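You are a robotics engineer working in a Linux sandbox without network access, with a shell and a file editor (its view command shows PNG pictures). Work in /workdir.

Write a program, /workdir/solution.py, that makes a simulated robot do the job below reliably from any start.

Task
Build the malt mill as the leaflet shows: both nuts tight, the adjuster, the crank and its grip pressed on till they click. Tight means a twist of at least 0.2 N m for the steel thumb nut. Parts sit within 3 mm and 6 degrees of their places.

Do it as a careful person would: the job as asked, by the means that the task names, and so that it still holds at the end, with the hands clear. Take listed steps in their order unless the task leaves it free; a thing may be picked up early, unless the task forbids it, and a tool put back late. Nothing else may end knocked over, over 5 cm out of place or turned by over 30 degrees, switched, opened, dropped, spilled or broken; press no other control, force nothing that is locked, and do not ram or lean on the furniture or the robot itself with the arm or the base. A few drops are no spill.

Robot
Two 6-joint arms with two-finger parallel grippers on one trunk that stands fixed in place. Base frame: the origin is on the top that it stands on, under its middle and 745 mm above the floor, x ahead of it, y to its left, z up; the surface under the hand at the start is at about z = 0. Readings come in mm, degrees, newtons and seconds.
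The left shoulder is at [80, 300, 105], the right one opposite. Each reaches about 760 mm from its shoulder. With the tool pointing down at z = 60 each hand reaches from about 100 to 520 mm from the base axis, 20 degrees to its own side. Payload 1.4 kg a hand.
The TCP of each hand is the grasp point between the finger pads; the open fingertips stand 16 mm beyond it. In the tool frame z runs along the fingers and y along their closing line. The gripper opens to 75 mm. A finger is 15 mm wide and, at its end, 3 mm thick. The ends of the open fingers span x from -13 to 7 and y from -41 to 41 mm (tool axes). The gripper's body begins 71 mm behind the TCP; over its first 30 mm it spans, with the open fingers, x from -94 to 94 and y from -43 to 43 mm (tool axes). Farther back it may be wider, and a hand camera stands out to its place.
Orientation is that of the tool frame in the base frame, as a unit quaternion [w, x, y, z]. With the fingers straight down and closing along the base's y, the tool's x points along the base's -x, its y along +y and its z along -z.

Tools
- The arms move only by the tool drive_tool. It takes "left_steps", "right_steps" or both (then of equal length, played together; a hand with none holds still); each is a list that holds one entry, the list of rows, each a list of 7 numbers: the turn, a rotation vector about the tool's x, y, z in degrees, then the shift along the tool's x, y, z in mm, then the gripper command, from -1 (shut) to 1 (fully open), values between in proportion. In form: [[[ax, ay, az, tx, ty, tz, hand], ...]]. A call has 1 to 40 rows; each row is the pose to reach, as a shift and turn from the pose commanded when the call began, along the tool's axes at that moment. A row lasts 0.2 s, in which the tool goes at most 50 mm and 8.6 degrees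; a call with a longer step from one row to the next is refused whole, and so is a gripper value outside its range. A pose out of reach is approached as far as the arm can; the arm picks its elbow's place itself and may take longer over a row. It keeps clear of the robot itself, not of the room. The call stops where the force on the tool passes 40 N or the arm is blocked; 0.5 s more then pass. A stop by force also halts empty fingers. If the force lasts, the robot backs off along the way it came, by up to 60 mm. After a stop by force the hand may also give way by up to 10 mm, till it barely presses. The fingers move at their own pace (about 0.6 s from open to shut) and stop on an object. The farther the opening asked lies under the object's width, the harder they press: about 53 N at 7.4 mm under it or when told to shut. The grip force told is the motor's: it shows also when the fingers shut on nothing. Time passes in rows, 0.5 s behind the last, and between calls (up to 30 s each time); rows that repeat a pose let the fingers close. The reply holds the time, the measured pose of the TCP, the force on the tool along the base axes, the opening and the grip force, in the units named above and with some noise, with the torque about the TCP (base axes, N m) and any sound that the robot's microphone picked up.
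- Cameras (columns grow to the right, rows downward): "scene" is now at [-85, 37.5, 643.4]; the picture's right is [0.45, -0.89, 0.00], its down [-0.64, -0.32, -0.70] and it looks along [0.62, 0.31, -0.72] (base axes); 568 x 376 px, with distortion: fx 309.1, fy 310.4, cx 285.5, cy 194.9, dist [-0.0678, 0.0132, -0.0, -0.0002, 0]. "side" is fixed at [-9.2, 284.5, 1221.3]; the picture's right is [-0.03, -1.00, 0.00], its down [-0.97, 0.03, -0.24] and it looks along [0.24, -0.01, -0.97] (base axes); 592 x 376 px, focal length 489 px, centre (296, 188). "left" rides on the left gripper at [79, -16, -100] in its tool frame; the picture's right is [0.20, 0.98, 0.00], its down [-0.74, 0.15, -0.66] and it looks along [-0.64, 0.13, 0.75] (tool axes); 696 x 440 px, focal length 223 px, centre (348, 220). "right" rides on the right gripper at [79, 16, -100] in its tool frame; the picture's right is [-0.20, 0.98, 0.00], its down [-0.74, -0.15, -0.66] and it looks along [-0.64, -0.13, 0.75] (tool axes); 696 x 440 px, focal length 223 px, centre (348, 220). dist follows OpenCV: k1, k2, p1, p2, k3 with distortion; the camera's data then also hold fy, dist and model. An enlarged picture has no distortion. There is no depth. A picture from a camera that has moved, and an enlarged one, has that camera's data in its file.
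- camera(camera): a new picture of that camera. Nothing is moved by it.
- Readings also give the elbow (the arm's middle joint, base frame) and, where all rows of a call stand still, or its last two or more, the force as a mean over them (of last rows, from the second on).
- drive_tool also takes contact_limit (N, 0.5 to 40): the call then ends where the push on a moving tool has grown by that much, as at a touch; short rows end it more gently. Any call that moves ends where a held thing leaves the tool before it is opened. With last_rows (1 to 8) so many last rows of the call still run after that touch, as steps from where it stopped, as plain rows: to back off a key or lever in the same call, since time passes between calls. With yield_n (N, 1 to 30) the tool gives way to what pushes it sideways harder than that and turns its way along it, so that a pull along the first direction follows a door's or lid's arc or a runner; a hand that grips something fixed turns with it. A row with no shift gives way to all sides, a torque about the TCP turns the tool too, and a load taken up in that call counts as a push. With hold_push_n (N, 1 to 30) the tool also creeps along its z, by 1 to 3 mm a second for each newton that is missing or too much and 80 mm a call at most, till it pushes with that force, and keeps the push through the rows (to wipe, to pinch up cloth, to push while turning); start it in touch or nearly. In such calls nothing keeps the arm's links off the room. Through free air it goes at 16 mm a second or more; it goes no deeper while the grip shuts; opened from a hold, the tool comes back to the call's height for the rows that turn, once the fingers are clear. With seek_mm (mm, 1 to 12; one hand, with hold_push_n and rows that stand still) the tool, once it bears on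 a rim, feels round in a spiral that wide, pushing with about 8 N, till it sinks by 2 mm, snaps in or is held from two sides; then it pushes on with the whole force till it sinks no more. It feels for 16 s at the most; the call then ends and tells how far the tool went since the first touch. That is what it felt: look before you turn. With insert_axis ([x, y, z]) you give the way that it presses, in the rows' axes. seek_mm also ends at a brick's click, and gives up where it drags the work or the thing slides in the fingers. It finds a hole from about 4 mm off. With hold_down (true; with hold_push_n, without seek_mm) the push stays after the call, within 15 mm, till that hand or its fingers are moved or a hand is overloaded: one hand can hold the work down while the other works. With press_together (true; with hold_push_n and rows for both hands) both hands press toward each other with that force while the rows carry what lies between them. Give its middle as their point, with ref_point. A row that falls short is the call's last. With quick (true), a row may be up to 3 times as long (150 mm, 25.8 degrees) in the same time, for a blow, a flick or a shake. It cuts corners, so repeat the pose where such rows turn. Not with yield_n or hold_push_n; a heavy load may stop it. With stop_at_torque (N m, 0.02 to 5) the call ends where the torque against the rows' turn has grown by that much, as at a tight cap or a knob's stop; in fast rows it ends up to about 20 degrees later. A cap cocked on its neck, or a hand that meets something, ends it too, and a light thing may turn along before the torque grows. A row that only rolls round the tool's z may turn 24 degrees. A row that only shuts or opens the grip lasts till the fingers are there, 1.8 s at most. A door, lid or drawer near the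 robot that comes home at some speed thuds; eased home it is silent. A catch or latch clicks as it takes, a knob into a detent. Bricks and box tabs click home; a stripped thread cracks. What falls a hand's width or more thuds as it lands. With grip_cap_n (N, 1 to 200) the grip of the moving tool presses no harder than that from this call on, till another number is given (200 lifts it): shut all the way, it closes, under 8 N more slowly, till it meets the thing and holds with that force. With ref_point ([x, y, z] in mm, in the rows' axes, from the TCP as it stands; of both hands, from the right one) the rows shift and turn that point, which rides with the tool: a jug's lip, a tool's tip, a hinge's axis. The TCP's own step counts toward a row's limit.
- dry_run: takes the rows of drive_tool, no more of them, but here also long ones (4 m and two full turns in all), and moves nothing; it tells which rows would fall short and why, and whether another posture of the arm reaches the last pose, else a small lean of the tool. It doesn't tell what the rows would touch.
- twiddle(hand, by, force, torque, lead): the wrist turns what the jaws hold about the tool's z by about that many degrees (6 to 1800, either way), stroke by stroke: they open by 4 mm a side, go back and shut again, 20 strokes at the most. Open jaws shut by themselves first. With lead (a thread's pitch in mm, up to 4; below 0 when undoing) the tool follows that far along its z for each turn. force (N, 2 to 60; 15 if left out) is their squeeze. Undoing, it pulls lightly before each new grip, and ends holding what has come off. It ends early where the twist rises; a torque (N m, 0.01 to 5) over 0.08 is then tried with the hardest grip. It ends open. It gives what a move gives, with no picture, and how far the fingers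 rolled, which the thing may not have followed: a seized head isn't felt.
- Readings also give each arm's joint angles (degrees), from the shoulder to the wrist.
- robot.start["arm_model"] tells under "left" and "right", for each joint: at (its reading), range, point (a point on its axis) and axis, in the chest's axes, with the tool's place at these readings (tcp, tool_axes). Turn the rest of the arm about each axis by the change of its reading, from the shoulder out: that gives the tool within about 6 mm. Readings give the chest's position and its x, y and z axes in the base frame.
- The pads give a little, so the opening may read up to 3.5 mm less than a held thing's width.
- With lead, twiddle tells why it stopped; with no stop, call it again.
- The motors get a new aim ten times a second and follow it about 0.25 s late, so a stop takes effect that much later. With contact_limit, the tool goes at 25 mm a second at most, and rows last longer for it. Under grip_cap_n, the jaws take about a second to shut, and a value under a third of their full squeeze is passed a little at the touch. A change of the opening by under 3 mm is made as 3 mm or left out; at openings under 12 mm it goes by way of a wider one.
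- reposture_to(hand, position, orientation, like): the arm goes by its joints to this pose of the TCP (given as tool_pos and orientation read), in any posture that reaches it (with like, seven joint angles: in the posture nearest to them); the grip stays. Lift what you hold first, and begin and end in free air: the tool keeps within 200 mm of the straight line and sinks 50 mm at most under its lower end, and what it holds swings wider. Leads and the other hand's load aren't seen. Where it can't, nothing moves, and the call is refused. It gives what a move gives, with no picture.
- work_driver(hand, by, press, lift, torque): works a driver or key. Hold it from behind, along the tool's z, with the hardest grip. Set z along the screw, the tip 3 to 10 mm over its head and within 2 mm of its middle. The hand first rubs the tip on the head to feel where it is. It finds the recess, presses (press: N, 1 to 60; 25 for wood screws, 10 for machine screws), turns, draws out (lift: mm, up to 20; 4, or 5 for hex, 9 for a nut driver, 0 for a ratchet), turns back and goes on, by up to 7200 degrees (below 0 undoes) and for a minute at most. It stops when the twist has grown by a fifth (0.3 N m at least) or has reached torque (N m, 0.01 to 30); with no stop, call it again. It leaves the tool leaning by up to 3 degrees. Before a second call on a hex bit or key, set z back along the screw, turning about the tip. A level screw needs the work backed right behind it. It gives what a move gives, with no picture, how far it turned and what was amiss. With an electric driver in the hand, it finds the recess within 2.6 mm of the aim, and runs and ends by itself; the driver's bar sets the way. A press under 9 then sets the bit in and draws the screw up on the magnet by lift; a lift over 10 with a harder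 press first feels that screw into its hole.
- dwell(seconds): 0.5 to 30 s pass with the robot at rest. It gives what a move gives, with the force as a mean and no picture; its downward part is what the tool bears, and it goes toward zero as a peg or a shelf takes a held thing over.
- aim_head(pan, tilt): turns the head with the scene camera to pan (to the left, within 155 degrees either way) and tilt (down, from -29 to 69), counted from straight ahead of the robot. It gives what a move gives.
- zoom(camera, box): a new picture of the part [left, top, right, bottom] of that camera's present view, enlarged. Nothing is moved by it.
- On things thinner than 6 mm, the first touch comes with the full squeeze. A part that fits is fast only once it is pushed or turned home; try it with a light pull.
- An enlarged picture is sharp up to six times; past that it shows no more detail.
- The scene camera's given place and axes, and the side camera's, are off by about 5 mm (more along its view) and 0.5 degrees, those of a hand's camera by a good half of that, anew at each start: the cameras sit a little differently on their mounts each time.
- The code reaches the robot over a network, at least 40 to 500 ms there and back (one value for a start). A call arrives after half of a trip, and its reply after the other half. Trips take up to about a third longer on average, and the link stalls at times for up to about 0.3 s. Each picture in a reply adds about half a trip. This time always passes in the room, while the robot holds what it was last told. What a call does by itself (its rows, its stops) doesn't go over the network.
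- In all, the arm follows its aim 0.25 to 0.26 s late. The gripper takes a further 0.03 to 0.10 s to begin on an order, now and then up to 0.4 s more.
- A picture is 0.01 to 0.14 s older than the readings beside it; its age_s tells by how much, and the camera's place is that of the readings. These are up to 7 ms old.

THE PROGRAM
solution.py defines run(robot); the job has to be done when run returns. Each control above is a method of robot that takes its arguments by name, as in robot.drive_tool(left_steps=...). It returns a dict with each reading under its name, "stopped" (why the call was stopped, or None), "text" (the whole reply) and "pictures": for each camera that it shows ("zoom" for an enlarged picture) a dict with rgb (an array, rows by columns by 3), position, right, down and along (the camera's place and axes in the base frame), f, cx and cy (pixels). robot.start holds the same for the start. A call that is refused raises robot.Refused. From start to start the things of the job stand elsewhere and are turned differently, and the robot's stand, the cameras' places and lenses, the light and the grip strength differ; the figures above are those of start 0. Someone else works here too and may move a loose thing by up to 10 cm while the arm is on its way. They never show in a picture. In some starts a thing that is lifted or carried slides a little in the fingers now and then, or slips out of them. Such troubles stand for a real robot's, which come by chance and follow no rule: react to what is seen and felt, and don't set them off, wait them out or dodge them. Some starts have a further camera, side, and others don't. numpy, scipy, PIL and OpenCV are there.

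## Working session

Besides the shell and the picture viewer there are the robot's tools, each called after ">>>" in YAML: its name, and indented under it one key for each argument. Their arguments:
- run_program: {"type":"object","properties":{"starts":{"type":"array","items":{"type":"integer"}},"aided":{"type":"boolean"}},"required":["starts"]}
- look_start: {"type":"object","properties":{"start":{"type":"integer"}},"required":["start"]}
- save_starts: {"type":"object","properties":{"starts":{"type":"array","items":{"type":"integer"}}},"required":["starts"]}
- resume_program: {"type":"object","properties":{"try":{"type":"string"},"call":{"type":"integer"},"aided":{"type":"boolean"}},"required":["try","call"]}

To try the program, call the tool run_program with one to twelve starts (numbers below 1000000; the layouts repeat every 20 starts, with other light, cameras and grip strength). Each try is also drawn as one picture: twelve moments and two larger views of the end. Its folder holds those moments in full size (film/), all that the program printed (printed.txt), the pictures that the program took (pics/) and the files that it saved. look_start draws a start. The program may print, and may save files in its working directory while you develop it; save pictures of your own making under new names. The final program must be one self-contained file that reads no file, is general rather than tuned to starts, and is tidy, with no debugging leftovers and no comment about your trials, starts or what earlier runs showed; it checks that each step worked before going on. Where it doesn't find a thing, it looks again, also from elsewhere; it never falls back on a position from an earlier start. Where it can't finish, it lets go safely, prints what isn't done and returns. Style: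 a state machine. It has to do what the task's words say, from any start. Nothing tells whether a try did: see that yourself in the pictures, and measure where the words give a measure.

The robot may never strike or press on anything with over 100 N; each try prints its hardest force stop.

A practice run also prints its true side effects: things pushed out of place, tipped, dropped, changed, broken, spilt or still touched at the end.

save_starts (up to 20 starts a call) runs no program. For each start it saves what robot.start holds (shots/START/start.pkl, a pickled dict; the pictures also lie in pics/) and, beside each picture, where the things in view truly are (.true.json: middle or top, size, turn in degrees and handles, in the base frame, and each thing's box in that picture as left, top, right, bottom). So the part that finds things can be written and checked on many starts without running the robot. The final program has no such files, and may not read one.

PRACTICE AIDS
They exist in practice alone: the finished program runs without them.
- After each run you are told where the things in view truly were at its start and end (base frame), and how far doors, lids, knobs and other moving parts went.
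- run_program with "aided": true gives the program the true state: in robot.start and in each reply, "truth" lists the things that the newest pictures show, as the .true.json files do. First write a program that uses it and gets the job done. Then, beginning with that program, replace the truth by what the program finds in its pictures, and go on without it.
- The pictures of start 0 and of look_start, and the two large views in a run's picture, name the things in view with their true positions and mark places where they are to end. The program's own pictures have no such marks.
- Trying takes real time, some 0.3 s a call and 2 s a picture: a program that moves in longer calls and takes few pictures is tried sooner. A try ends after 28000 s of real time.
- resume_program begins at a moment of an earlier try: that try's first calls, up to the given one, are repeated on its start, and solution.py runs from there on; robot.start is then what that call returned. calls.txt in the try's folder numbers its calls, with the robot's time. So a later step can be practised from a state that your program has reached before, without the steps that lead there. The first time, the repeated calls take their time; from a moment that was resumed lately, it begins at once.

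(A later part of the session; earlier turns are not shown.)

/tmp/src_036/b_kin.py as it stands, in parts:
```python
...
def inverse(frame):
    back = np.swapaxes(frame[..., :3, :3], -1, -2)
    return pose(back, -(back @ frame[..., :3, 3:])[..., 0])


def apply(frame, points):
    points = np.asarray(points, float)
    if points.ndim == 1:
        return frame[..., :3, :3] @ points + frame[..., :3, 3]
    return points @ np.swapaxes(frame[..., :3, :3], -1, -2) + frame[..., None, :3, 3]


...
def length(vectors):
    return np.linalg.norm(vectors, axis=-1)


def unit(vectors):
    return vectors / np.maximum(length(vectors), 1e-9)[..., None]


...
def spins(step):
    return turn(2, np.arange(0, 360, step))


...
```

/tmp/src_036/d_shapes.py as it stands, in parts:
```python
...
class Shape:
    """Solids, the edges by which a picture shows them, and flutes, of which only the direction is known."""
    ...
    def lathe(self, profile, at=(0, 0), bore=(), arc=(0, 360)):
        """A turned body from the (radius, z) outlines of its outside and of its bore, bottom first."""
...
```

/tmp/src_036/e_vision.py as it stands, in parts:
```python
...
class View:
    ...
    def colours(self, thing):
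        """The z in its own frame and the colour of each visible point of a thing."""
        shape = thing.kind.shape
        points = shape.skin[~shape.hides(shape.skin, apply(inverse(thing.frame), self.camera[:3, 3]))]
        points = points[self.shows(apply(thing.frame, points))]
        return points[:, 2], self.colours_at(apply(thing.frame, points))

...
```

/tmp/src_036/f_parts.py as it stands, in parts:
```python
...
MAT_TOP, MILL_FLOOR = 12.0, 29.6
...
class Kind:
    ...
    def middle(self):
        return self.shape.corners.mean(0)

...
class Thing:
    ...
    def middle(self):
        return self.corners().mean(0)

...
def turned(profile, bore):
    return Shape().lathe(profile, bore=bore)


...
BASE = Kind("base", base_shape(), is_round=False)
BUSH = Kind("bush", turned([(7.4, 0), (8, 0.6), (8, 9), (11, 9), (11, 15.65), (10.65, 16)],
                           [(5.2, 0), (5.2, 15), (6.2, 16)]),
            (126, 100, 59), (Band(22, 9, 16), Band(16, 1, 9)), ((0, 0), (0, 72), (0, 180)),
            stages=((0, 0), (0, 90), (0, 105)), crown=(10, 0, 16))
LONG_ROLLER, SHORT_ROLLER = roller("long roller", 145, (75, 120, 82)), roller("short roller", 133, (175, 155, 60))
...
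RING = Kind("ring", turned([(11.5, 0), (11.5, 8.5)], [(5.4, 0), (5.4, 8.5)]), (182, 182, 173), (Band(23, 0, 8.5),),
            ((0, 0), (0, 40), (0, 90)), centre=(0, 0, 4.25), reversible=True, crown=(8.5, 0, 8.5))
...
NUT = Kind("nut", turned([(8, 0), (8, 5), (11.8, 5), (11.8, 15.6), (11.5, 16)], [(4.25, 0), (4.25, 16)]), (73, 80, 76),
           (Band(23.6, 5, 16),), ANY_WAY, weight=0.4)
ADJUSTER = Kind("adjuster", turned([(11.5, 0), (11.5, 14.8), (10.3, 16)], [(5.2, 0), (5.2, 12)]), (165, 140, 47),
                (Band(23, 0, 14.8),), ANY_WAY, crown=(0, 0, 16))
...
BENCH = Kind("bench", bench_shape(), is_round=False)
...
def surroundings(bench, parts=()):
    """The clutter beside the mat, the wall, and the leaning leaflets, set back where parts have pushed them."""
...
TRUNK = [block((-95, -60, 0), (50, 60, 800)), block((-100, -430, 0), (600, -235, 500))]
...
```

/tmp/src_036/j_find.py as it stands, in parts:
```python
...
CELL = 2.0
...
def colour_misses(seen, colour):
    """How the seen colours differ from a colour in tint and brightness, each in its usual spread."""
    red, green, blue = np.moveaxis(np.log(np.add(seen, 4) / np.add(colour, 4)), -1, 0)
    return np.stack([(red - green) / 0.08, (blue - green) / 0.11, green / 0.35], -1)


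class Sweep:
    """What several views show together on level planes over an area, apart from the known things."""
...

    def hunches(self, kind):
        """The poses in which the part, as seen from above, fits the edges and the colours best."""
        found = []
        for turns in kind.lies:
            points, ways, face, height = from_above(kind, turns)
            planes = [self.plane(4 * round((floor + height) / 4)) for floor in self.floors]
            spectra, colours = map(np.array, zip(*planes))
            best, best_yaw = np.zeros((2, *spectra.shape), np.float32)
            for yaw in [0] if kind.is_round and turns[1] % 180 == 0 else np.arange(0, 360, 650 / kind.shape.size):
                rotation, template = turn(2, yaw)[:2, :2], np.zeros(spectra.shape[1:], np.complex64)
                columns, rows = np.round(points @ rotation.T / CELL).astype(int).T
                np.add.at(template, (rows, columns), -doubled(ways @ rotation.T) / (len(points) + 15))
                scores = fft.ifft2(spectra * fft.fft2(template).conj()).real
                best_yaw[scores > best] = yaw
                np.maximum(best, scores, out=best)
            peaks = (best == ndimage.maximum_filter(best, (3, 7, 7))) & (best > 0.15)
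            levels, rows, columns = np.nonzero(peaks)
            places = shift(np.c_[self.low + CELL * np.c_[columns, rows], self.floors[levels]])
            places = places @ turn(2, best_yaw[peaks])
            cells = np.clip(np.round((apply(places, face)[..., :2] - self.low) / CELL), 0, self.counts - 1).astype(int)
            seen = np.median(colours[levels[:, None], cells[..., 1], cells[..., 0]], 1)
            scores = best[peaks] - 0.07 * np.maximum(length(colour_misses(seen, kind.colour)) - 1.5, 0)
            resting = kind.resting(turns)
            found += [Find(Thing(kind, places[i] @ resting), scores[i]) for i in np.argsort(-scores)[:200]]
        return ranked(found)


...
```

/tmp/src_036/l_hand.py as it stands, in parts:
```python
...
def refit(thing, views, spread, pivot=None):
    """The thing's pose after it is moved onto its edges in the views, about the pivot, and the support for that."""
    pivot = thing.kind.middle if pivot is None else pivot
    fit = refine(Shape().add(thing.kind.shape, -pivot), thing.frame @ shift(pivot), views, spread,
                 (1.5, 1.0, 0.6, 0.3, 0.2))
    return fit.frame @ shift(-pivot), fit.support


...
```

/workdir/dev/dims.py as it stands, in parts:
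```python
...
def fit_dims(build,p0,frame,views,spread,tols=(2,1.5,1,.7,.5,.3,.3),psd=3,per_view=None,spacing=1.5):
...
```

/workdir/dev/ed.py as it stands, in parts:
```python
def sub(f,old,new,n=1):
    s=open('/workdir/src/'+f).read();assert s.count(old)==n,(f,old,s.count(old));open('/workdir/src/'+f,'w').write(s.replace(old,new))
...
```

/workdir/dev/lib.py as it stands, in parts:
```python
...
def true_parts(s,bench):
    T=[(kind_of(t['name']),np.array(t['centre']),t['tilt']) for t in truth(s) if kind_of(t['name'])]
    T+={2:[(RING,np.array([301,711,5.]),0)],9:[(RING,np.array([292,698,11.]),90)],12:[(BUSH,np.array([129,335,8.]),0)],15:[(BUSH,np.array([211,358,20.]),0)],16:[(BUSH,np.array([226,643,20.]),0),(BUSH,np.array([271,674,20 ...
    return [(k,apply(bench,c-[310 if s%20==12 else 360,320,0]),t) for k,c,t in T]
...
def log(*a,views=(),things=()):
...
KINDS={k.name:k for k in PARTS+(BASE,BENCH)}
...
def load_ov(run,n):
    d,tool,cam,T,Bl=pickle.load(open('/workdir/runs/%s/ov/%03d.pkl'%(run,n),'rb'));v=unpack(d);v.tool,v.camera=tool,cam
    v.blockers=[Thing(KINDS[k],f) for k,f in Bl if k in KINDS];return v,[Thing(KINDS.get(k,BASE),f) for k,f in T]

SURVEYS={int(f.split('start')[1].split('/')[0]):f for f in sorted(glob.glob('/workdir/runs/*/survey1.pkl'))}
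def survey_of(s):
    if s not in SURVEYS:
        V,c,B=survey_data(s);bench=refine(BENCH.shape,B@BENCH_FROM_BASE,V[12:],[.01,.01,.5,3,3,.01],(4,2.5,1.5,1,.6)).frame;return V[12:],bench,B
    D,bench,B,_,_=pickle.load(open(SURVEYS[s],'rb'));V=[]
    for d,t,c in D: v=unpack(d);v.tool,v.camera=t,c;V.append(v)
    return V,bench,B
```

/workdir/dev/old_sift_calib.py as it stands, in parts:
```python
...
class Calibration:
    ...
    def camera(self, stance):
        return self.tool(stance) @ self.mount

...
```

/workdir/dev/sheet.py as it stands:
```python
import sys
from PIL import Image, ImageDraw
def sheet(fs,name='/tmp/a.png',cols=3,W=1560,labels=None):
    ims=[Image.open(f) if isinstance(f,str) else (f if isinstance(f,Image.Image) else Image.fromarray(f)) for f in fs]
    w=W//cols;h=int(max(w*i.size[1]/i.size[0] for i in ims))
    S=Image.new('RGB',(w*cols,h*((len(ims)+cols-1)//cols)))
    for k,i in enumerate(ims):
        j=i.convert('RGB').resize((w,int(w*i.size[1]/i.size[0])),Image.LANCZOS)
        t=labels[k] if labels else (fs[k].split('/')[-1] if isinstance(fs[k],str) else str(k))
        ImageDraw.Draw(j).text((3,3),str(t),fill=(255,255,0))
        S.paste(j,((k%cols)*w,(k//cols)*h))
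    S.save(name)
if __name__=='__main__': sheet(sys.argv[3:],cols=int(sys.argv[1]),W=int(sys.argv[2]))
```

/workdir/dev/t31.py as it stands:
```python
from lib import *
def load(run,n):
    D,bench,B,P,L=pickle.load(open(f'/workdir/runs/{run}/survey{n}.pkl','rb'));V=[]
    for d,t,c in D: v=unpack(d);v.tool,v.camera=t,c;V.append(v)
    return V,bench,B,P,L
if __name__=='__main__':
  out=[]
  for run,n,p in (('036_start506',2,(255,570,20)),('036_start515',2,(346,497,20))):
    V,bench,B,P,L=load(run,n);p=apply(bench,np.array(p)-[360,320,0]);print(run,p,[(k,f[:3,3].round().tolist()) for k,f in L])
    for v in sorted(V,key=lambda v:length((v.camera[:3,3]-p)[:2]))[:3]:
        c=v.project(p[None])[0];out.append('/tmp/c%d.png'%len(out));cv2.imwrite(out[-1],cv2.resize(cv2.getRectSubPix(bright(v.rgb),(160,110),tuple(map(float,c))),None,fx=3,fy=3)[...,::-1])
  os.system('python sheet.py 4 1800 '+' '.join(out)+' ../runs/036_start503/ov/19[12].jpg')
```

```bash
cd /workdir/dev; cat > /tmp/e.py <<'E'
from ed import *
sub('f_parts.py',"((0, 0), (0, 72), (0, 180)),\n            stages","((0, 0), (0, 72), (0, 90), (0, 180)),\n            stages")
sub('j_find.py',"""            cells = np.clip(np.round((apply(places, face)[..., :2] - self.low) / CELL), 0, self.counts - 1).astype(int)
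            seen = np.median(colours[levels[:, None], cells[..., 1], cells[..., 0]], 1)
            scores = best[peaks] - 0.07 * np.maximum(length(colour_misses(seen, kind.colour)) - 1.5, 0)
""","""            inside, outside = [colours[(levels[:, None], *self.cells(apply(places, spots)))] for spots in (face, fringe)]
            miss = length(colour_misses(np.median(inside, 1), kind.colour))
            miss_outside = np.quantile(length(colour_misses(outside, kind.colour)), 0.2, 1)
            stands_out = np.clip(np.minimum(miss_outside, 5) - np.maximum(miss, 2), 0, 2)
            scores = best[peaks] - 0.07 * np.maximum(miss - 1.5, 0) + SO * stands_out * kind.is_small
""")
sub('j_find.py',"""        found = []
        for turns in kind.lies:""","""        found, fringe = [], apply(spins(20), [20, 0, 0])
        for turns in kind.lies:""")
sub('j_find.py',"""    def hunches(self, kind):
        \"\"\"The poses""","""    def cells(self, points):
        \"\"\"The rows and the columns of the planes at some points.\"\"\"
        cells = np.clip(np.round((points[..., :2] - self.low) / CELL), 0, self.counts - 1).astype(int)
        return cells[..., 1], cells[..., 0]

    def hunches(self, kind):
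        \"\"\"The poses""")
E
PYTHONPATH=. python /tmp/e.py
cat > t34.py <<'E'
from t31 import *
import lib
def ranks(sw,kind,places):
    out=[]
    for so in (0,0.15):
        lib.SO=so;H=sw.hunches(kind);M=np.array([h.thing.middle() for h in H])
        out.append([int(np.argmax(np.r_[length((M-p)[:,:2])<10,True])) for p in places])
    return out
if sys.argv[1]=='x':
  for run,n,p in (('036_start506',3,(259,570,20)),('036_start506',8,(259,570,20)),('036_start506',12,(259,570,20)),('036_start515',3,(346,497,20)),('036_start515',4,(346,497,20))):
    V,bench,B,P,L=load(run,n);p=apply(bench,np.array(p)-[360,320,0])
    loose=[Thing(KINDS[k],f) for k,f in L]
    known=[Thing(BASE,B),Thing(BENCH,bench)]+surroundings(bench,loose)+TRUNK+[Thing(KINDS[k],f) for k,f in P]+loose
    sw=Sweep(V,*(bench[:3,3]+[[-330,-490,0],[250,530,0]]),known,(0,MAT_TOP,26))
    print(run,n,ranks(sw,BUSH,[p]+[np.array([200,707,10])]*('506' in run)),flush=True)
for s in map(int,sys.argv[2:]):
    V,bench,B=survey_of(s);known=[Thing(BASE,B),Thing(BENCH,bench)]+surroundings(bench)+TRUNK
    sw=Sweep(V,*(bench[:3,3]+[[-330,-490,0],[250,530,0]]),known,(0,MAT_TOP,26));T=true_parts(s,bench)
    print(s,*[(k.name,ranks(sw,k,[c for kk,c,t in T if kk is k])) for k in (BUSH,RING,NUT,ADJUSTER)],flush=True)
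E
python -c "
from lib import *
print(sorted(SURVEYS))"
(timeout 550 python t34.py x 506 428 437 432 302 > /tmp/o1 2>&1 &  timeout 550 python t34.py - 109 515 436 500 207 210 211 219 113 > /tmp/o2 2>&1; wait); cat /tmp/o1 /tmp/o2
```

```text
[100, 103, 109, 113, 200, 201, 202, 203, 204, 207, 210, 211, 214, 215, 216, 219, 301, 302, 304, 305, 306, 307, 308, 312, 405, 408, 411, 412, 414, 415, 416, 417, 425, 428, 431, 432, 434, 435, 436, 437, 500, 501, 502, 503, 504, 506, 512, 515]
036_start506 3 [[24, 23], [1, 0]]
036_start506 8 [[800, 34], [800, 0]]
/workdir/src/j_find.py:87: RuntimeWarning: divide by zero encountered in log
  red, green, blue = np.moveaxis(np.log(np.add(seen, 4) / np.add(colour, 4)), -1, 0)
036_start506 12 [[397, 8], [14, 0]]
036_start515 3 [[302], [13]]
036_start515 4 [[256], [3]]
506 ('bush', [[1, 17, 4, 0], [1, 6, 4, 0]]) ('ring', [[0, 1], [0, 1]]) ('nut', [[0, 1], [0, 1]]) ('adjuster', [[0], [0]])
428 ('bush', [[2, 1, 0, 41], [0, 2, 1, 25]]) ('ring', [[0, 1], [1, 0]]) ('nut', [[2, 0], [2, 0]]) ('adjuster', [[0], [0]])
/workdir/src/j_find.py:88: RuntimeWarning: invalid value encountered in subtract
  return np.stack([(red - green) / 0.08, (blue - green) / 0.11, green / 0.35], -1)
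437 ('bush', [[0, 28, 1, 4], [0, 8, 2, 4]]) ('ring', [[1, 0], [1, 0]]) ('nut', [[6, 0], [7, 0]]) ('adjuster', [[0], [0]])
432 ('bush', [[1, 5, 0, 4], [1, 6, 0, 4]]) ('ring', [[0, 1], [0, 1]]) ('nut', [[1, 0], [1, 0]]) ('adjuster', [[0], [0]])
302 ('bush', [[6, 0, 1, 2], [6, 0, 1, 2]]) ('ring', [[1, 0], [1, 0]]) ('nut', [[0, 1], [0, 1]]) ('adjuster', [[0], [0]])
109 ('bush', [[2, 0, 3, 1], [2, 0, 3, 1]]) ('ring', [[0, 27], [0, 31]]) ('nut', [[0, 1], [0, 1]]) ('adjuster', [[0], [0]])
515 ('bush', [[0, 6, 2, 3, 6], [0, 6, 2, 3, 6]]) ('ring', [[0, 1], [0, 1]]) ('nut', [[0, 1], [0, 1]]) ('adjuster', [[0], [0]])
436 ('bush', [[6, 1, 0, 2, 1, 0], [6, 1, 0, 2, 1, 0]]) ('ring', [[0, 2], [0, 6]]) ('nut', [[1, 0], [1, 0]]) ('adjuster', [[0], [0]])
500 ('bush', [[2, 6, 1, 0], [1, 4, 6, 0]]) ('ring', [[2, 0], [6, 0]]) ('nut', [[1, 0], [1, 0]]) ('adjuster', [[0], [0]])
207 ('bush', [[0, 1, 2, 6], [0, 1, 2, 6]]) ('ring', [[0, 1], [0, 1]]) ('nut', [[0, 1], [0, 1]]) ('adjuster', [[0], [0]])
210 ('bush', [[3, 2, 5, 0], [3, 2, 7, 0]]) ('ring', [[0, 1], [0, 1]]) ('nut', [[2, 0], [2, 0]]) ('adjuster', [[0], [0]])
/workdir/src/j_find.py:87: RuntimeWarning: divide by zero encountered in log
  red, green, blue = np.moveaxis(np.log(np.add(seen, 4) / np.add(colour, 4)), -1, 0)
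211 ('bush', [[2, 7, 4, 0], [2, 7, 4, 0]]) ('ring', [[0, 1], [0, 1]]) ('nut', [[6, 0], [6, 0]]) ('adjuster', [[0], [0]])
219 ('bush', [[1, 2, 5, 0], [1, 2, 5, 0]]) ('ring', [[0, 2], [0, 2]]) ('nut', [[0, 1], [0, 1]]) ('adjuster', [[0], [0]])
113 ('bush', [[6, 0, 4, 1], [12, 0, 4, 1]]) ('ring', [[1, 0], [1, 0]]) ('nut', [[1, 0], [1, 0]]) ('adjuster', [[0], [0]])
```

```bash
cd /workdir/dev; cat > /tmp/e.py <<'E'
from ed import *
sub('j_find.py',"SO * stands_out","0.15 * stands_out")
sub('j_find.py',"np.log(np.add(seen, 4) / np.add(colour, 4))","np.log(np.add(seen, 4.0) / np.add(colour, 4))")
E
PYTHONPATH=. python /tmp/e.py; cat s1.py; python s1.py '03[026]_*' all | grep -i bush | cut -c1-200 | head -90
```

```text
"""insertion statistics: s1.py RUNGLOB [all]"""
import glob,re,sys,numpy as np
for f in sorted(glob.glob('/workdir/runs/%s/log.txt'%sys.argv[1])):
    cur=None;n=0;mt=0
    for l in open(f,errors='ignore'):
        if l.startswith('PLAN'): plan=l.split(' True')[0].split(' False')[0];cur=[];mt=0
        elif l.startswith('go ') and cur is not None:
            a=[float(x) for x in re.findall(r'-?\d+\.?\d*',l.split('@')[0])];cur.append(a);mt=max(mt,np.hypot(a[4],a[5]))
        elif cur and l.startswith(('STATE SEAT','TROUBLE')):
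            att=[];low=None
            for p,a in zip([None]+cur,cur):
                if p and a[0]>p[0]+2 : att.append((p[1],p[2],p[0]+p[9],p[10]))
            a=cur[-1];att.append((a[1],a[2],a[0]+a[9],a[10]));n+=1
            if len(att)>1 or mt>3 or len(sys.argv)>2: print(f.split('/')[-2][-3:],re.sub(r' [\d.]+ [\d.]+ [\d.]+ tilt\S+ z\d+','',plan[5:]),'trim %.1f'%mt,' '.join('(%.1f,%.1f)%.1f/%.0fN'%x for x in att),'TROUBLE' if l[0]=='T' else '')
            cur=None
    print('   ',f.split('/')[-2],n,'insertions')
301 0 bush tilt0/138 z60 trim 0.1 (0.0,0.0)1.2/3N 
301 1 bush tilt0/-138 z60 trim 0.9 (0.0,0.0)1.2/4N 
301 9 bush tilt-29/-173 z163 trim 1.4 (0.0,0.0)0.9/4N 
301 10 bush tilt-29/-173 z163 trim 1.4 (0.0,0.0)0.1/2N 
302 0 bush tilt0/138 z60 trim 0.5 (0.0,0.0)1.1/3N 
302 1 bush tilt0/-137 z60 trim 1.5 (0.0,0.0)1.0/4N 
302 9 bush tilt-29/-173 z163 trim 1.4 (0.0,0.0)1.1/4N 
302 10 bush tilt-39/-149 z162 trim 3.0 (0.0,0.0)9.3/5N (0.0,0.0)9.3/5N (0.0,0.0)9.4/6N (1.1,0.7)9.5/5N (-1.1,-0.7)8.5/3N (-0.7,1.1)9.5/3N (0.7,-1.1)8.8/4N (2.2,1.3)9.6/6N (-2.2,-1.3)1.3/1N 
304 0 bush tilt0/137 z60 trim 0.5 (0.0,0.0)1.1/3N 
304 1 bush tilt0/-138 z60 trim 0.3 (0.0,0.0)1.4/3N 
304 9 bush tilt-30/-174 z163 trim 0.6 (0.0,0.0)1.1/3N 
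304 10 bush tilt-30/-174 z163 trim 1.9 (0.0,0.0)8.8/4N (0.0,0.0)8.7/4N (0.0,0.0)1.4/5N 
305 0 bush tilt0/138 z60 trim 0.4 (0.0,0.0)1.4/3N 
305 1 bush tilt0/-137 z60 trim 1.1 (0.0,0.0)0.7/4N 
306 0 bush tilt0/138 z60 trim 0.1 (0.0,0.0)1.5/4N 
306 1 bush tilt0/-137 z60 trim 0.9 (0.0,0.0)1.0/4N 
306 9 bush tilt-29/-173 z163 trim 0.9 (0.0,0.0)9.2/5N (0.0,0.0)9.0/4N (0.0,0.0)1.3/3N 
306 10 bush tilt-29/-173 z163 trim 0.2 (0.0,0.0)1.1/3N 
307 0 bush tilt0/139 z60 trim 1.2 (0.0,0.0)1.0/4N 
307 1 bush tilt-49/139 z57 trim 0.9 (0.0,0.0)8.5/8N (0.0,0.0)8.6/6N (0.0,0.0)7.6/4N (1.0,-0.9)2.5/6N 
307 9 bush tilt-29/-172 z163 trim 2.0 (0.0,0.0)2.3/4N 
307 10 bush tilt-39/-149 z162 trim 3.2 (0.0,0.0)8.7/3N (0.0,0.0)8.5/6N (0.0,0.0)8.4/5N (1.1,0.7)9.2/5N (-1.1,-0.7)1.7/4N 
308 0 bush tilt0/138 z60 trim 0.8 (0.0,0.0)1.4/4N 
308 1 bush tilt0/-137 z60 trim 0.1 (0.0,0.0)1.2/4N 
308 9 bush tilt-30/-173 z163 trim 0.3 (0.0,0.0)1.7/4N 
308 10 bush tilt-40/-150 z162 trim 0.6 (0.0,0.0)8.3/4N (0.0,0.0)8.4/5N (0.0,0.0)1.4/5N 
312 0 bush tilt10/161 z61 trim 1.1 (0.0,0.0)2.9/5N 
312 1 bush tilt0/-138 z60 trim 0.4 (0.0,0.0)3.8/7N 
312 9 bush tilt-30/-174 z163 trim 0.4 (0.0,0.0)0.2/3N 
425 0 bush tilt0/138 z60 trim 1.0 (0.0,0.0)1.6/4N 
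425 1 bush tilt0/-137 z60 trim 1.2 (0.0,0.0)1.1/3N 
425 9 bush tilt-29/-173 z163 trim 1.1 (0.0,0.0)1.7/3N 
425 10 bush tilt-29/-173 z163 trim 1.2 (0.0,0.0)2.1/3N 
428 0 bush tilt0/137 z60 trim 1.7 (0.0,0.0)1.0/4N 
428 1 bush tilt0/-138 z60 trim 2.1 (0.0,0.0)0.7/3N 
428 9 bush tilt-29/-174 z163 trim 1.2 (0.0,0.0)9.7/3N (0.0,0.0)9.2/5N (0.0,0.0)1.2/4N 
428 10 bush tilt-29/-174 z163 trim 0.3 (0.0,0.0)1.3/2N 
431 0 bush tilt0/137 z60 trim 0.4 (0.0,0.0)1.9/5N 
431 1 bush tilt-29/101 z60 trim 2.6 (0.0,0.0)8.4/5N (0.0,0.0)8.3/4N (0.0,0.0)8.1/3N (0.3,-1.3)10.0/7N (-0.3,1.3)6.8/7N (1.3,0.3)9.3/3N (-1.3,-0.3)10.1/6N (0.5,-2.5)10.1/4N (-0.5,2.5)9.9/6N (0.0,0.0)9.
431 1 bush tilt39/77 z59 trim 17.0 (0.0,0.0)10.9/6N (0.3,1.3)10.2/4N (-0.3,-1.3)10.3/2N (-1.3,0.3)10.3/3N (1.3,-0.3)10.2/3N (0.6,2.5)10.3/3N (-0.6,-2.5)10.3/3N (-0.6,-2.5)11.3/-1N TROUBLE
431 1 bush tilt39/46 z59 trim 1.4 (0.0,0.0)9.8/5N (0.0,0.0)10.4/4N (0.0,0.0)9.3/4N (0.1,1.3)10.4/2N (-0.1,-1.3)9.4/4N (-1.3,0.1)2.0/3N 
434 0 bush tilt0/138 z60 trim 0.5 (0.0,0.0)1.2/3N 
434 1 bush tilt0/-137 z60 trim 0.6 (0.0,0.0)1.1/4N 
434 9 bush tilt-29/-172 z163 trim 0.4 (0.0,0.0)0.5/3N 
434 10 bush tilt-29/-173 z163 trim 0.3 (0.0,0.0)2.2/5N 
435 0 bush tilt0/138 z60 trim 0.4 (0.0,0.0)2.5/6N 
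435 1 bush tilt0/-137 z60 trim 0.9 (0.0,0.0)10.1/6N (0.0,0.0)0.9/4N 
435 9 bush tilt-29/-173 z163 trim 0.4 (0.0,0.0)1.2/4N 
435 10 bush tilt-29/-173 z163 trim 3.0 (0.0,0.0)8.4/7N (0.0,0.0)8.4/5N (0.0,0.0)8.4/6N (1.3,0.1)8.8/5N (-1.3,-0.1)0.4/4N 
436 0 bush tilt0/137 z60 trim 0.4 (0.0,0.0)1.0/4N 
436 1 bush tilt0/-138 z60 trim 0.6 (0.0,0.0)0.8/3N 
436 9 bush tilt-30/-174 z163 trim 1.4 (0.0,0.0)9.2/5N (0.0,0.0)1.7/4N 
436 10 bush tilt-30/-174 z163 trim 1.3 (0.0,0.0)8.3/4N (0.0,0.0)0.3/2N 
437 0 bush tilt0/138 z60 trim 1.0 (0.0,0.0)1.4/4N 
437 1 bush tilt-29/101 z60 trim 2.6 (0.0,0.0)9.7/6N (0.0,0.0)9.6/6N (0.0,0.0)9.3/6N (0.3,-1.3)9.6/5N (-0.3,1.3)5.5/4N 
437 9 bush tilt-40/162 z162 trim 2.0 (0.0,0.0)9.0/5N (0.0,0.0)1.3/4N 
437 10 bush tilt-50/-138 z160 trim 1.1 (0.0,0.0)3.1/5N 
500 0 bush tilt0/150 z60 trim 0.9 (0.0,0.0)1.2/4N 
500 1 bush tilt0/-137 z60 trim 0.2 (0.0,0.0)1.2/2N 
501 0 bush tilt10/150 z61 trim 0.4 (0.0,0.0)1.4/4N 
501 1 bush tilt10/-173 z61 trim 0.3 (0.0,0.0)1.6/4N 
502 0 bush tilt9/150 z61 trim 1.7 (0.0,0.0)1.8/5N 
502 1 bush tilt10/-173 z61 trim 1.9 (0.0,0.0)1.2/4N 
502 9 bush tilt-9/-173 z164 trim 2.4 (0.0,0.0)1.7/4N 
502 10 bush tilt-9/-161 z163 trim 1.4 (0.0,0.0)0.9/4N 
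503 0 bush tilt10/149 z61 trim 1.6 (0.0,0.0)1.7/4N 
503 1 bush tilt9/-174 z61 trim 0.6 (0.0,0.0)1.3/3N 
503 9 bush tilt-19/-174 z163 trim 1.4 (0.0,0.0)1.9/3N 
503 10 bush tilt-39/-150 z162 trim 1.9 (0.0,0.0)9.5/4N (0.0,0.0)9.0/3N (0.0,0.0)8.6/4N (1.1,0.7)9.3/4N (-1.1,-0.6)7.9/5N (-0.7,1.1)9.4/4N (0.6,-1.1)8.6/5N (2.2,1.3)9.3/5N (-2.3,-1.3)1.8/1N 
504 0 bush tilt10/149 z61 trim 0.9 (0.0,0.0)1.7/5N 
504 1 bush tilt0/-138 z60 trim 1.7 (0.0,0.0)0.9/3N 
504 9 bush tilt-19/-174 z163 trim 0.4 (0.0,0.0)0.1/4N 
506 0 bush tilt9/150 z61 trim 0.3 (0.0,0.0)1.5/5N 
506 1 bush tilt10/-173 z61 trim 0.4 (0.0,0.0)2.1/3N 
512 0 bush tilt10/149 z61 trim 0.4 (0.0,0.0)1.5/4N 
512 1 bush tilt10/-174 z61 trim 1.8 (0.0,0.0)1.7/4N 
512 9 bush tilt-10/-174 z164 trim 0.0 (0.0,0.0)0.1/4N 
512 10 bush tilt-40/-150 z162 trim 2.7 (0.0,0.0)9.1/5N (0.0,0.0)9.3/3N (0.0,0.0)9.2/5N (1.1,0.7)9.3/5N (-1.1,-0.7)8.6/3N (-0.7,1.1)9.5/5N (0.6,-1.1)8.6/4N (2.2,1.3)9.0/5N (-2.3,-1.3)2.0/3N 
515 0 bush tilt10/150 z61 trim 1.0 (0.0,0.0)1.8/4N 
515 1 bush tilt10/-173 z61 trim 0.2 (0.0,0.0)2.1/3N 
```

```bash
cd /workdir; awk '/^PLAN 10 bush.*True/{p=1} p{print} /^STATE SEAT/{if(p)exit}' runs/036_start512/log.txt | cut -c1-150 | head -62
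```

```text
PLAN 10 bush 29.69 22 32 tilt32/-65 z34 tilt-40/-150 z162 True (0, 0) @893
sight bush 0.52 0.52 [ 0.2 0.2 -0.3 -0.6 -0.1 0.5] #269 @895
sight bush 0.50 0.50 [ 0.2 0.3 -0.4 -0.6 -0.3 0.6] #270 @898
sight bush 0.50 0.50 [ 0.2 0.2 -0.2 -0.5 -0.4 0.6] #271 @901
miss 0.70 [-0.4 -0.5 -0.3] 32.30 @901
shut 19.70 51.00 [-0.4 -0.9 0.1] @902
lifted [ 0.2 -0.3 -5.6] [-0.3 0.  0. ] @904
held 0.55/0.57/0.56 [-0. -0.6 0. -0. -0.2 -0.3] 19.70 #272 @905
STATE INSERT t=2211 cpu=16 @905
held 0.56/0.56/0.56 [ 0.  0.2 0.  0.4 -0.1 -0.6] 19.70 #273 @907
held 0.57/0.56/0.56 [ 0.  0.2 -0.  0.2 -0.1 -0.3] 19.70 #274 #275 @910
offset 0.36 [ 0.  0.1 0.1 -0.4 0.7 0.8] #276 #277 @910
sway 0.37 [0.2 0.4 0. ] #278 @910
go 33 [0. 0. 0.] [0. 0. 0.] [-1.4 -0.9 -0.1] -0.50 0 @911
go 33 [0. 0. 0.] [-1. -0.6 0. ] [-0.2 -0.4 0.3] 0.80 0 @912
go 28.00 [0. 0. 0.] [-1.1 -0.9 0. ] [0.3 0.3 0.3] -0.50 0 @913
go 23.00 [0. 0. 0.] [-1.1 -0.9 0. ] [0.2 0.2 0.9] 0.60 0 @914
go 11.00 [0. 0. 0.] [-1.1 -0.9 0. ] [ 0.1 -0.5 0.5] -0.30 0 @915
go 6.00 [0. 0. 0.] [-1.1 -0.9 0. ] [0.4 0.3 3.3] 2.50 0 @916
go 1.00 [0. 0. 0.] [-1.1 -0.9 0. ] [2.9 0. 8.1] 5.40 0 @917
go 13.15 [0. 0. 0.] [-1.1 -0.9 0. ] [ 0.7 0.6 -1.9] -1.10 0 @918
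go 12.15 [0. 0. 0.] [-1.1 -0.9 0. ] [0.3 0.2 0.8] 0.40 0 @919
go 7.15 [0. 0. 0.] [-0.9 -0.8 0. ] [0.4 0.3 2.5] 1.80 0 @920
go 2.15 [0. 0. 0.] [-0.9 -0.8 0. ] [2.1 0.6 7.2] 3.30 0 @921
go 13.32 [0. 0. 0.] [-0.9 -0.8 0. ] [ 0.5 0.6 -0.9] -1.40 0 @922
held 0.49/0.50/0.50 [-0.5 1.8 0.5 0.1 0.2 0.1] 19.70 #279 #280 @924
offset 0.34 [ 0.1 0.3 0.2 -0.1 1.  0.7] #281 #282 @924
sway 0.29 [-2.1 -0.9 -0. ] #283 @924
go 12.32 [0. 0. 0.] [-0.9 -0.8 0. ] [-0.1 0.3 -0.8] -0.30 0 @925
go 7.32 [0. 0. 0.] [-1. -0.6 0. ] [0.3 0.1 2.3] 2.10 0 @926
go 2.32 [0. 0. 0.] [-1. -0.6 0. ] [0.7 0.3 6.9] 5.20 0 @927
go 13.22 [0. 0. 0.] [-1. -0.6 0. ] [-0.1 0.7 -2.3] -0.70 0 @928
go 12.22 [1.1 0.7 0. ] [-1. -0.6 0. ] [-0.7 -0.1 -0.8] -0.20 0 @929
go 7.22 [1.1 0.7 0. ] [-1.4 -0.6 0. ] [ 0.6 -0.2 2.5] 2.10 0 @930
go 2.22 [1.1 0.7 0. ] [-1.4 -0.6 0. ] [1.2 0.1 7.1] 5.10 0 @931
go 13.36 [1.1 0.7 0. ] [-1.4 -0.6 0. ] [-0.1 0.1 -2.8] -1.40 0 @932
go 12.36 [-1.1 -0.7 0. ] [-1.4 -0.6 0. ] [ 1.1 -0.2 0.2] -0.10 0 @933
go 12.36 [-1.1 -0.7 0. ] [-0.7 -0.7 0. ] [0.6 0.5 0.9] 0.20 0 @934
go 12.36 [-1.1 -0.7 0. ] [-0.3 -0.4 0. ] [ 0.4 -0.2 0.4] 0.10 0 @935
go 7.36 [-1.1 -0.7 0. ] [ 0. -0.5 0. ] [ 0.8 -0.1 1.7] 0.30 0 @936
go 2.36 [-1.1 -0.7 0. ] [ 0. -0.5 0. ] [0.9 0. 6.2] 3.10 0 @937
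go 12.56 [-1.1 -0.7 0. ] [ 0. -0.5 0. ] [ 0.6 0.5 -1.1] -0.30 0 @938
go 11.56 [-0.7 1.1 0. ] [ 0. -0.5 0. ] [ 0.3 -0.6 0.5] 1.00 0 @939
go 6.56 [-0.7 1.1 0. ] [ 0.2 -0.9 0. ] [ 0.5 -0.6 3.2] 1.50 0 @940
go 1.56 [-0.7 1.1 0. ] [ 0.2 -0.9 0. ] [ 1.7 -0.2 7.9] 5.40 0 @941
go 13.50 [-0.7 1.1 0. ] [ 0.2 -0.9 0. ] [ 0.7 -0. -1.5] -0.70 0 @942
go 12.50 [ 0.6 -1.1 0. ] [ 0.2 -0.9 0. ] [-0.9 0.6 0.7] -0.20 0 @943
go 12.50 [ 0.6 -1.1 0. ] [-0.4 -0.5 0. ] [-0.7 0.4 0.7] -0.40 0 @944
go 12.50 [ 0.6 -1.1 0. ] [-0.9 -0.2 0. ] [-0.7 1.  0.3] -0.80 0 @945
go 7.50 [ 0.6 -1.1 0. ] [-1.4 0.5 0. ] [-0.5 0.7 1.6] 2.60 0 @946
go 2.50 [ 0.6 -1.1 0. ] [-1.4 0.5 0. ] [-0.2 0.6 6.1] 4.50 0 @947
go 12.58 [ 0.6 -1.1 0. ] [-1.4 0.5 0. ] [ 0.2 0.9 -1.7] -0.60 0 @948
go 11.58 [2.2 1.3 0. ] [-1.4 0.5 0. ] [-1. -0.7 -0.1] -1.60 0 @949
go 11.58 [2.2 1.3 0. ] [-2.1 0.  0. ] [-0.5 -0.8 -0.5] -0.10 0 @950
go 11.58 [2.2 1.3 0. ] [-2.5 -0.6 0. ] [-0.2 -0.1 0.1] -0.20 0 @951
go 6.58 [2.2 1.3 0. ] [-2.6 -0.6 0. ] [ 1.1 -0.4 3. ] 2.20 0 @952
go 1.58 [2.2 1.3 0. ] [-2.6 -0.6 0. ] [ 1.1 -0.5 7.4] 5.30 0 @953
go 13.03 [2.2 1.3 0. ] [-2.6 -0.6 0. ] [ 1. -0.1 -2.1] -0.30 0 @954
go 12.03 [-2.3 -1.3 0. ] [-2.6 -0.6 0. ] [2.3 1. 0.4] -0.70 0 @955
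go 12.03 [-2.3 -1.3 0. ] [-1.  0.1 0. ] [1.7 0.4 1.2] -0.40 0 @956
go 12.03 [-2.3 -1.3 0. ] [0.1 0.4 0. ] [ 0.7 -0.3 1.4] 0.90 0 @957
go 7.03 [-2.3 -1.3 0. ] [0.6 0.1 0. ] [0.5 0.5 2.7] 0.40 0 @958
```

```bash
cd /workdir/dev; grep -n "DEEP" ../src/b_kin.py ../src/c_calib.py ../src/g_room.py ../src/i_eye.py ../src/e_vision.py| head -5; cat > s2.py <<'E'
"""pull of the fits along the line of sight, by kind"""
import glob,re,sys,numpy as np,collections
D=np.array([-79,16,110.]);D/=np.linalg.norm(D)
S=collections.defaultdict(list)
num=lambda l:[float(x) for x in re.findall(r'-?\d+\.?\d*',l[l.index('['):l.index(']')])]
for f in sorted(glob.glob('/workdir/runs/%s/log.txt'%sys.argv[1])):
    cur=None
    for l in open(f,errors='ignore'):
        if l.startswith('PLAN'): m=re.match(r'PLAN \d+ (\D+) .*?tilt(-?\d+)',l);cur=dict(k=m[1],tilt=int(m[2]),z=0,h=[])
        elif cur and l.startswith('sight'): cur['z']=num(l)[5]
        elif cur and l.startswith('held'): cur['h'].append(np.array(num(l)[3:])@D)
        elif cur and l.startswith(('go ','down')): S[cur['k']].append((cur['z'],sum(cur['h']),cur['tilt']));cur=None
for k,v in S.items():
    v=np.array(v);print('%-13s n=%3d sight z %5.2f +-%.2f   held deep %5.2f +-%.2f'%(k,len(v),np.median(v[:,0]),1.48*np.median(abs(v[:,0]-np.median(v[:,0]))),np.median(v[:,1]),1.48*np.median(abs(v[:,1]-np.median(v[:,1])))))
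E
python s2.py '03[026]_*'; cat d4.py | head -40; sed -n '/^def refine/,/^def /p' ../src/e_vision.py
```

```text
../src/c_calib.py:7:ASIDE, DEEP = np.array([[0.8, 0, 0.6], [-0.6, 0, 0.8]])  # across and along the camera's sight between the fingers
bush          n=137 sight z  0.60 +-0.44   held deep -0.60 +-0.97
long roller   n= 33 sight z  0.60 +-0.59   held deep  0.10 +-1.07
short roller  n= 31 sight z  0.20 +-0.89   held deep  0.00 +-0.50
ring          n= 45 sight z  0.00 +-0.44   held deep  0.31 +-0.70
tube          n= 42 sight z  0.10 +-0.44   held deep -0.11 +-0.46
end plate     n= 22 sight z  0.05 +-0.37   held deep  0.18 +-0.28
nut           n= 30 sight z  0.00 +-0.30   held deep  0.12 +-0.63
adjuster      n= 15 sight z  0.40 +-0.44   held deep -0.99 +-1.11
crank         n= 37 sight z  0.30 +-0.89   held deep -0.15 +-0.76
grip          n= 22 sight z -0.20 +-0.74   held deep  0.12 +-0.53
from lib import *
from dims import fit_dims
def joint_fit(run,ns,build,p0,pv=[2,2,2,2,2,2],which=0,**k):
    V=[];F=None
    for n in ns:
        v,T=load_ov(run,n)
        if F is None: F=T[which].frame
        m=F@inverse(T[which].frame);v.camera=m@v.camera;v.tool=m@v.tool;v.blockers=[Thing(b.kind,m@b.frame) for b in v.blockers];V.append(v)
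    sh,fr,S=fit_dims(build,p0,F,V,[.01]*6,tols=(1,.7,.5,.3,.2,.15,.15),per_view=pv,spacing=.8,**k)
    return sh,fr,S,V
if __name__=='__main__':
    def b(r,H,f,bo,c,cb): return Shape().lathe([(r-cb,0),(r,cb),(r,H-f),(11,H-f),(11,H)],bore=[(bo,0),(bo,H-c),(bo+c,H)])
    sh,fr,S,V=joint_fit('013_start4',(4,5,6,7,8,11,15,16,17,18,19,20),b,dict(r=8,H=16.3,f=7,bo=5.2,c=1,cb=1));print(S)
    sheet([overlay(v,[(sh,nudge(fr,s))],2,1.2,.8) for v,s in list(zip(V,S))[2:8:1]],cols=3,W=1500)
def refine(shape, prior, views, spread, tolerances):
    """Moves a shape till its edges lie on those of the pictures.

    The spread says how far it may go from the prior: six standard deviations, or their covariance.
    The support is the share of the visible edges found, beyond what chance gives; all directions count alike.
    """
    stiffness = np.linalg.inv(np.diag(np.square(spread, dtype=float)) if np.ndim(spread) == 1 else spread)
    frame, spacing = prior, np.clip(shape.size / 50, 1.2, 6)
    for tolerance in tolerances:
        evidence = []
        for view in views:
            points, pixels, normals = view.outline(shape, frame, spacing)
            if len(points) >= 8:
                scale = view.mm_per_pixel(points.mean(0))
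                width = max(tolerance / scale, 0.7)
                sectors = np.round(heading(normals) / 22.5).astype(int) % 8
                evidence.append((pixel_slopes(view, points, normals, frame[:3, 3]), width, scale,
                                 1 / (np.bincount(sectors)[sectors] + 0.1 * len(points)),
                                 *view.steps(pixels, normals, int(max(2.5 * width, 5)))))
        if not evidence:
            return Fit(frame, 0.0, 0)
        twist, away = np.zeros(6), offset_from(frame, prior)
        for _ in range(5):
            information, pull, found, count = np.zeros((6, 6)), np.zeros(6), 0.0, 0
            for slopes, width, scale, rarity, where, clarity in evidence:
                merit = clarity * np.exp(-0.5 * ((where - (slopes @ twist)[:, None]) / width) ** 2)
                rows, best = np.arange(len(where)), merit.argmax(1)
                noise = (max(0.4 * width, 0.15 / scale)) ** 2 * max(len(rows) / 30, 1)
                weighted = slopes.T * merit[rows, best] / noise
                information += weighted @ slopes
                pull += weighted @ where[rows, best]
                chance = 0.5 * np.minimum(2.5 * width * clarity.mean(1), 1)
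                found += len(rows) * np.average(merit[rows, best] - chance, weights=rarity)
                count += len(rows)
            twist = np.linalg.solve(information + stiffness, pull - stiffness @ away)
        frame, support = nudge(frame, twist), found / count
    return Fit(frame, support, count)


def best_of(shape, frames, views, blur=1.5):
```

```bash
cd /workdir/dev; cat dims.py; cat > d9.py <<'E'
from lib import *
from dims import fit_dims
import collections
def bush(R,r,H,f,bo,c,ct): return Shape().lathe([(r-.6,0),(r,.6),(r,f),(R,f),(R,H-ct),(R-ct,H)],bore=[(bo,0),(bo,H-c),(bo+c,H)])
def adj(R,H,c,ch): return Shape().lathe([(R,0),(R,H-ch),(R-c,H)],bore=[(5.2,0),(5.2,12)])
name=sys.argv[1];build,p0={'bush':(bush,dict(R=11,r=8,H=16,f=9,bo=5.2,c=1,ct=.35)),'adjuster':(adj,dict(R=11.5,H=16,c=1.2,ch=1.2))}[name]
for f in sorted(glob.glob('/workdir/runs/036*/log.txt')):
    run=f.split('/')[-2];ns=[]
    for l in open(f,errors='ignore'):
        if l.startswith(('sight '+name,'gauge '+name)) and float(l.split()[2])>.4: ns+=[(int(n),l[0]) for n in re.findall(r'#(\d+)',l)]
    V=[]
    for n,tag in ns[:60]:
        v,T=load_ov(run,n);F=T[0].frame.copy()
        if abs(F[2,2])<.98: continue
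        if tag=='s':
            z=F[2,3]-(16 if F[2,2]<0 else 0)
            if abs(z-12)>2: continue
            F[2,3]-=z-12
        else: continue
        m=inverse(F);v.camera=m@v.camera;v.tool=m@v.tool;v.blockers=[];V.append(v)
    if len(V)>2:
        print(run,len(V),end=' ');fit_dims(build,p0,np.eye(4),V[:14],[.01]*6,tols=(.7,.5,.3,.2,.15),per_view=[.3,.3,.1,1,1,.15],spacing=.8)
E
timeout 280 python d9.py bush > /tmp/o1 2>&1 & timeout 280 python d9.py adjuster > /tmp/o2 2>&1; wait; cat /tmp/o1 /tmp/o2 | cut -c1-250
```

```text
from lib import *
def cal_of(run):
    z,m,P=pickle.load(open(run+'/cal2.pkl','rb'));return Calibration(z,m)
def fit_dims(build,p0,frame,views,spread,tols=(2,1.5,1,.7,.5,.3,.3),psd=3,per_view=None,spacing=1.5):
    names=list(p0);x=np.array([p0[n] for n in names],float);x0=x.copy();f0=frame;n=len(x);nv=len(views)
    shifts=np.zeros((nv,6))
    for tol in tols:
        sh=build(**dict(zip(names,x)));N=n+6+6*nv;ev=[]
        for i,v in enumerate(views):
            fr=nudge(frame,shifts[i]);eye=apply(inverse(fr),v.camera[:3,3]);P,W=sh.edges(eye,spacing)
            ok=~sh.hides(P,eye);Pw=apply(fr,P);ok&=v.shows(Pw)
            px=v.project(Pw);al=v.project(Pw+.1*W@fr[:3,:3].T)-px;sc=v.mm_per_pixel(fr[:3,3]);ok&=length(al)>.025/sc
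            if ok.sum()<8: continue
            nr=(unit(al)@[[0,1],[-1,0]])[ok];J=np.zeros((ok.sum(),N));S=pixel_slopes(v,Pw[ok],nr,fr[:3,3]);J[:,n:n+6]=S;J[:,n+6+6*i:n+12+6*i]=S
            for k in range(n):
                for h in(1e-4,-1e-4):
                    y=x.copy();y[k]+=h;P2=build(**dict(zip(names,y))).edges(eye,spacing)[0]
                    if len(P2)==len(P): J[:,k]=((v.project(apply(fr,P2[ok]))-px[ok])*nr).sum(1)/h;break
            w=max(tol/sc,.7);ev.append((J,w,sc,*v.steps(px[ok],nr,int(max(2.5*w,5)))))
        pv=per_view if per_view is not None else [.06]*3+[.5]*3
        K=1/np.r_[np.full(n,psd),spread,np.tile(pv,nv)]**2;away=np.r_[x-x0,offset_from(frame,f0),shifts.ravel()];d=np.zeros(N)
        for it in range(6):
            H=np.diag(K);g=-K*away;sup=[]
            for J,w,sc,wh,cl in ev:
                m=cl*np.exp(-.5*((wh-(J@d)[:,None])/w)**2);r=np.arange(len(m));b=m.argmax(1);W=J.T*m[r,b]/max(.4*w,.15/sc)**2/3
                H+=W@J;g+=W@wh[r,b];sup.append(m[r,b].mean())
            d=np.linalg.solve(H,g)
        x+=d[:n];frame=nudge(frame,d[n:n+6]);shifts+=d[n+6:].reshape(-1,6)
    sd=np.sqrt(np.diag(np.linalg.inv(H)))[:n]
    print(' '.join(f'{a}={b:.2f}({c:.2f})' for a,b,c in zip(names,x,sd)),'| pos',frame[:3,3],'z',frame[:3,2],'yaw %.1f'%heading(frame[:3,0]),'sup %.2f'%np.mean(sup),len(ev),'shift rms',shifts.std(0)[3:])
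    return build(**dict(zip(names,x))),frame,shifts
036_start500 15 R=11.00(0.03) r=7.51(0.20) H=16.94(0.36) f=10.23(0.39) bo=5.20(3.00) c=1.00(3.00) ct=-0.00(0.01) | pos [0. 0. 0.] z [-0. -0.  1.] yaw 0.0 sup 0.89 14 shift rms [0.18 0.02 0.09]
036_start501 19 R=11.05(0.01) r=8.18(0.12) H=15.66(0.14) f=8.14(0.17) bo=5.32(0.01) c=0.98(0.01) ct=-0.00(0.01) | pos [0. 0. 0.] z [ 0. -0.  1.] yaw 0.0 sup 0.90 14 shift rms [0.25 0.04 0.11]
036_start502 14 R=11.07(0.01) r=7.85(0.06) H=16.46(0.09) f=9.92(0.10) bo=5.20(3.00) c=1.00(3.00) ct=0.00(0.01) | pos [0. 0. 0.] z [-0. -0.  1.] yaw 0.0 sup 0.82 14 shift rms [0.37 0.04 0.14]
036_start503 16 R=10.94(0.01) r=7.91(0.08) H=16.56(0.13) f=9.07(0.15) bo=5.20(3.00) c=1.00(3.00) ct=-0.00(0.01) | pos [0. 0. 0.] z [ 0. -0.  1.] yaw -0.0 sup 0.87 14 shift rms [0.26 0.05 0.07]
036_start504 28 R=11.00(0.01) r=7.96(0.08) H=16.36(0.09) f=9.35(0.13) bo=5.30(0.01) c=0.96(0.01) ct=-0.01(0.01) | pos [0. 0. 0.] z [-0. -0.  1.] yaw -0.0 sup 0.91 14 shift rms [0.45 0.05 0.09]
036_start506 4 R=10.99(0.02) r=8.00(3.00) H=16.02(0.25) f=8.26(0.31) bo=5.29(0.02) c=1.00(0.02) ct=-0.00(0.02) | pos [0. 0. 0.] z [-0.  0.  1.] yaw -0.0 sup 0.93 4 shift rms [0.26 0.03 0.08]
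036_start512 13 R=10.82(0.01) r=7.59(0.07) H=18.66(0.12) f=12.16(0.13) bo=5.20(3.00) c=1.00(3.00) ct=0.01(0.01) | pos [-0. -0. -0.] z [-0.  0.  1.] yaw -0.0 sup 0.84 13 shift rms [0.57 0.04 0.11]
036_start515 7 R=11.12(0.08) r=8.00(3.00) H=14.53(1.13) f=14.52(1.14) bo=5.20(3.00) c=1.00(3.00) ct=0.00(0.01) | pos [-0.  0.  0.] z [-0. -0.  1.] yaw -0.0 sup 0.96 7 shift rms [0.19 0.05 0.17]
036_start502 3 R=11.46(0.02) H=15.97(0.07) c=1.07(0.03) ch=1.47(0.05) | pos [0. 0. 0.] z [ 0. -0.  1.] yaw 0.0 sup 0.74 3 shift rms [0.13 0.06 0.02]
036_start503 3 R=11.55(0.07) H=15.88(0.87) c=1.02(0.03) ch=1.40(0.23) | pos [0. 0. 0.] z [ 0. -0.  1.] yaw 0.0 sup 0.90 3 shift rms [0.01 0.01 0.04]
036_start512 3 R=11.62(0.02) H=15.96(0.07) c=1.11(0.03) ch=1.42(0.05) | pos [0. 0. 0.] z [0. 0. 1.] yaw -0.0 sup 0.77 3 shift rms [0.1  0.03 0.04]
```

```bash
cd /workdir/dev; cat > d10.py <<'E'
from lib import *
name=sys.argv[1]
VAR={'bush':dict(A=BUSH.shape,B=turned([(7.4,0),(8,.6),(8,9),(11,9),(11,16)],[(5.3,0),(5.3,15),(6.3,16)]),C=turned([(7.2,0),(8,.8),(8,9),(11,9),(11,16)],[(5.3,0),(5.3,15),(6.3,16)]),D=turned([(8,0),(8,9),(11,9),(11,16)],[(5.3,0),(5.3,15),(6.3,16)])),
 'adjuster':dict(A=ADJUSTER.shape,B=turned([(11.55,0),(11.55,14.6),(10.5,16)],[(5.2,0),(5.2,12)]),C=turned([(11.6,0),(11.6,14.8),(10.5,16)],[(5.2,0),(5.2,12)]))}[name]
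K=KINDS[name];R={}
for f in sorted(glob.glob('/workdir/runs/03[26]*/log.txt')):
    run=f.split('/')[-2];cur=False;seen=set()
    for l in open(f,errors='ignore'):
        if l.startswith('PLAN'): cur=(' %s '%name) in l;seen=set()
        ns=re.findall(r'#(\d+)',l)
        if not cur or not ns or not l.startswith(('sight ','held ')): continue
        if l[0]=='h' and len(ns)<2 or l[0] in seen: continue
        seen.add(l[0]);v,T=load_ov(run,int(ns[-1]));F=T[0].frame.copy();ray=unit(T[0].middle()-v.camera[:3,3])
        if l[0]=='s':
            z=F[2,3]-(16 if F[2,2]<0 else 0)
            if abs(F[2,2])<.98 or abs(z-12)>2.5: continue
            F[:3,3]-=(z-12)*ray/ray[2]
        key=l[0]+(' top' if ray[2]<-.85 else ' side' if ray[2]>-.5 else ' mid')+(' up' if F[2,2]>0 else ' down')
        row=[]
        for sh in VAR.values():
            fr,sup=refit(Thing(replace(K,shape=sh),F),[v],[.3,.3,.3,3,3,3]);row+=[apply(fr-F,K.middle)@ray,sup]
        R.setdefault(key,[]).append(row)
for k,v in sorted(R.items()):
    v=np.array(v);print(k,len(v),' | '.join('%s %.2f+-%.2f s%.2f'%(n,np.median(v[:,2*i]),v[:,2*i].std(),v[:,2*i+1].mean()) for i,n in enumerate(VAR)))
E
timeout 500 python d10.py bush > /tmp/o1 2>&1 & timeout 500 python d10.py adjuster > /tmp/o2 2>&1; wait; cat /tmp/o1 /tmp/o2 | cut -c1-250
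```

```text
h mid up 20 A -0.10+-0.17 s0.63 | B 0.88+-0.19 s0.59 | C 0.60+-0.26 s0.57 | D 2.39+-0.40 s0.61
h side up 15 A -0.25+-0.17 s0.61 | B 0.49+-0.38 s0.61 | C -0.13+-0.51 s0.57 | D 2.48+-0.73 s0.65
h top up 67 A -0.17+-0.50 s0.62 | B 2.26+-0.56 s0.68 | C 2.26+-0.59 s0.68 | D 2.28+-0.47 s0.68
s mid up 13 A -3.39+-0.54 s0.57 | B -1.63+-0.60 s0.56 | C -2.27+-0.61 s0.54 | D -0.41+-0.55 s0.57
s top up 56 A -2.69+-0.57 s0.54 | B -0.44+-0.66 s0.67 | C -0.44+-0.73 s0.67 | D -0.44+-0.56 s0.67
h mid up 4 A -0.11+-0.09 s0.69 | B 0.78+-0.11 s0.70 | C 0.96+-0.09 s0.68
h top up 5 A 0.32+-0.16 s0.60 | B 2.00+-0.34 s0.68 | C 2.38+-0.32 s0.67
s mid up 4 A -0.79+-1.03 s0.54 | B 0.76+-1.05 s0.61 | C 1.02+-1.06 s0.57
s top up 5 A -1.70+-0.35 s0.60 | B -0.27+-0.29 s0.72 | C 0.24+-0.31 s0.71
```

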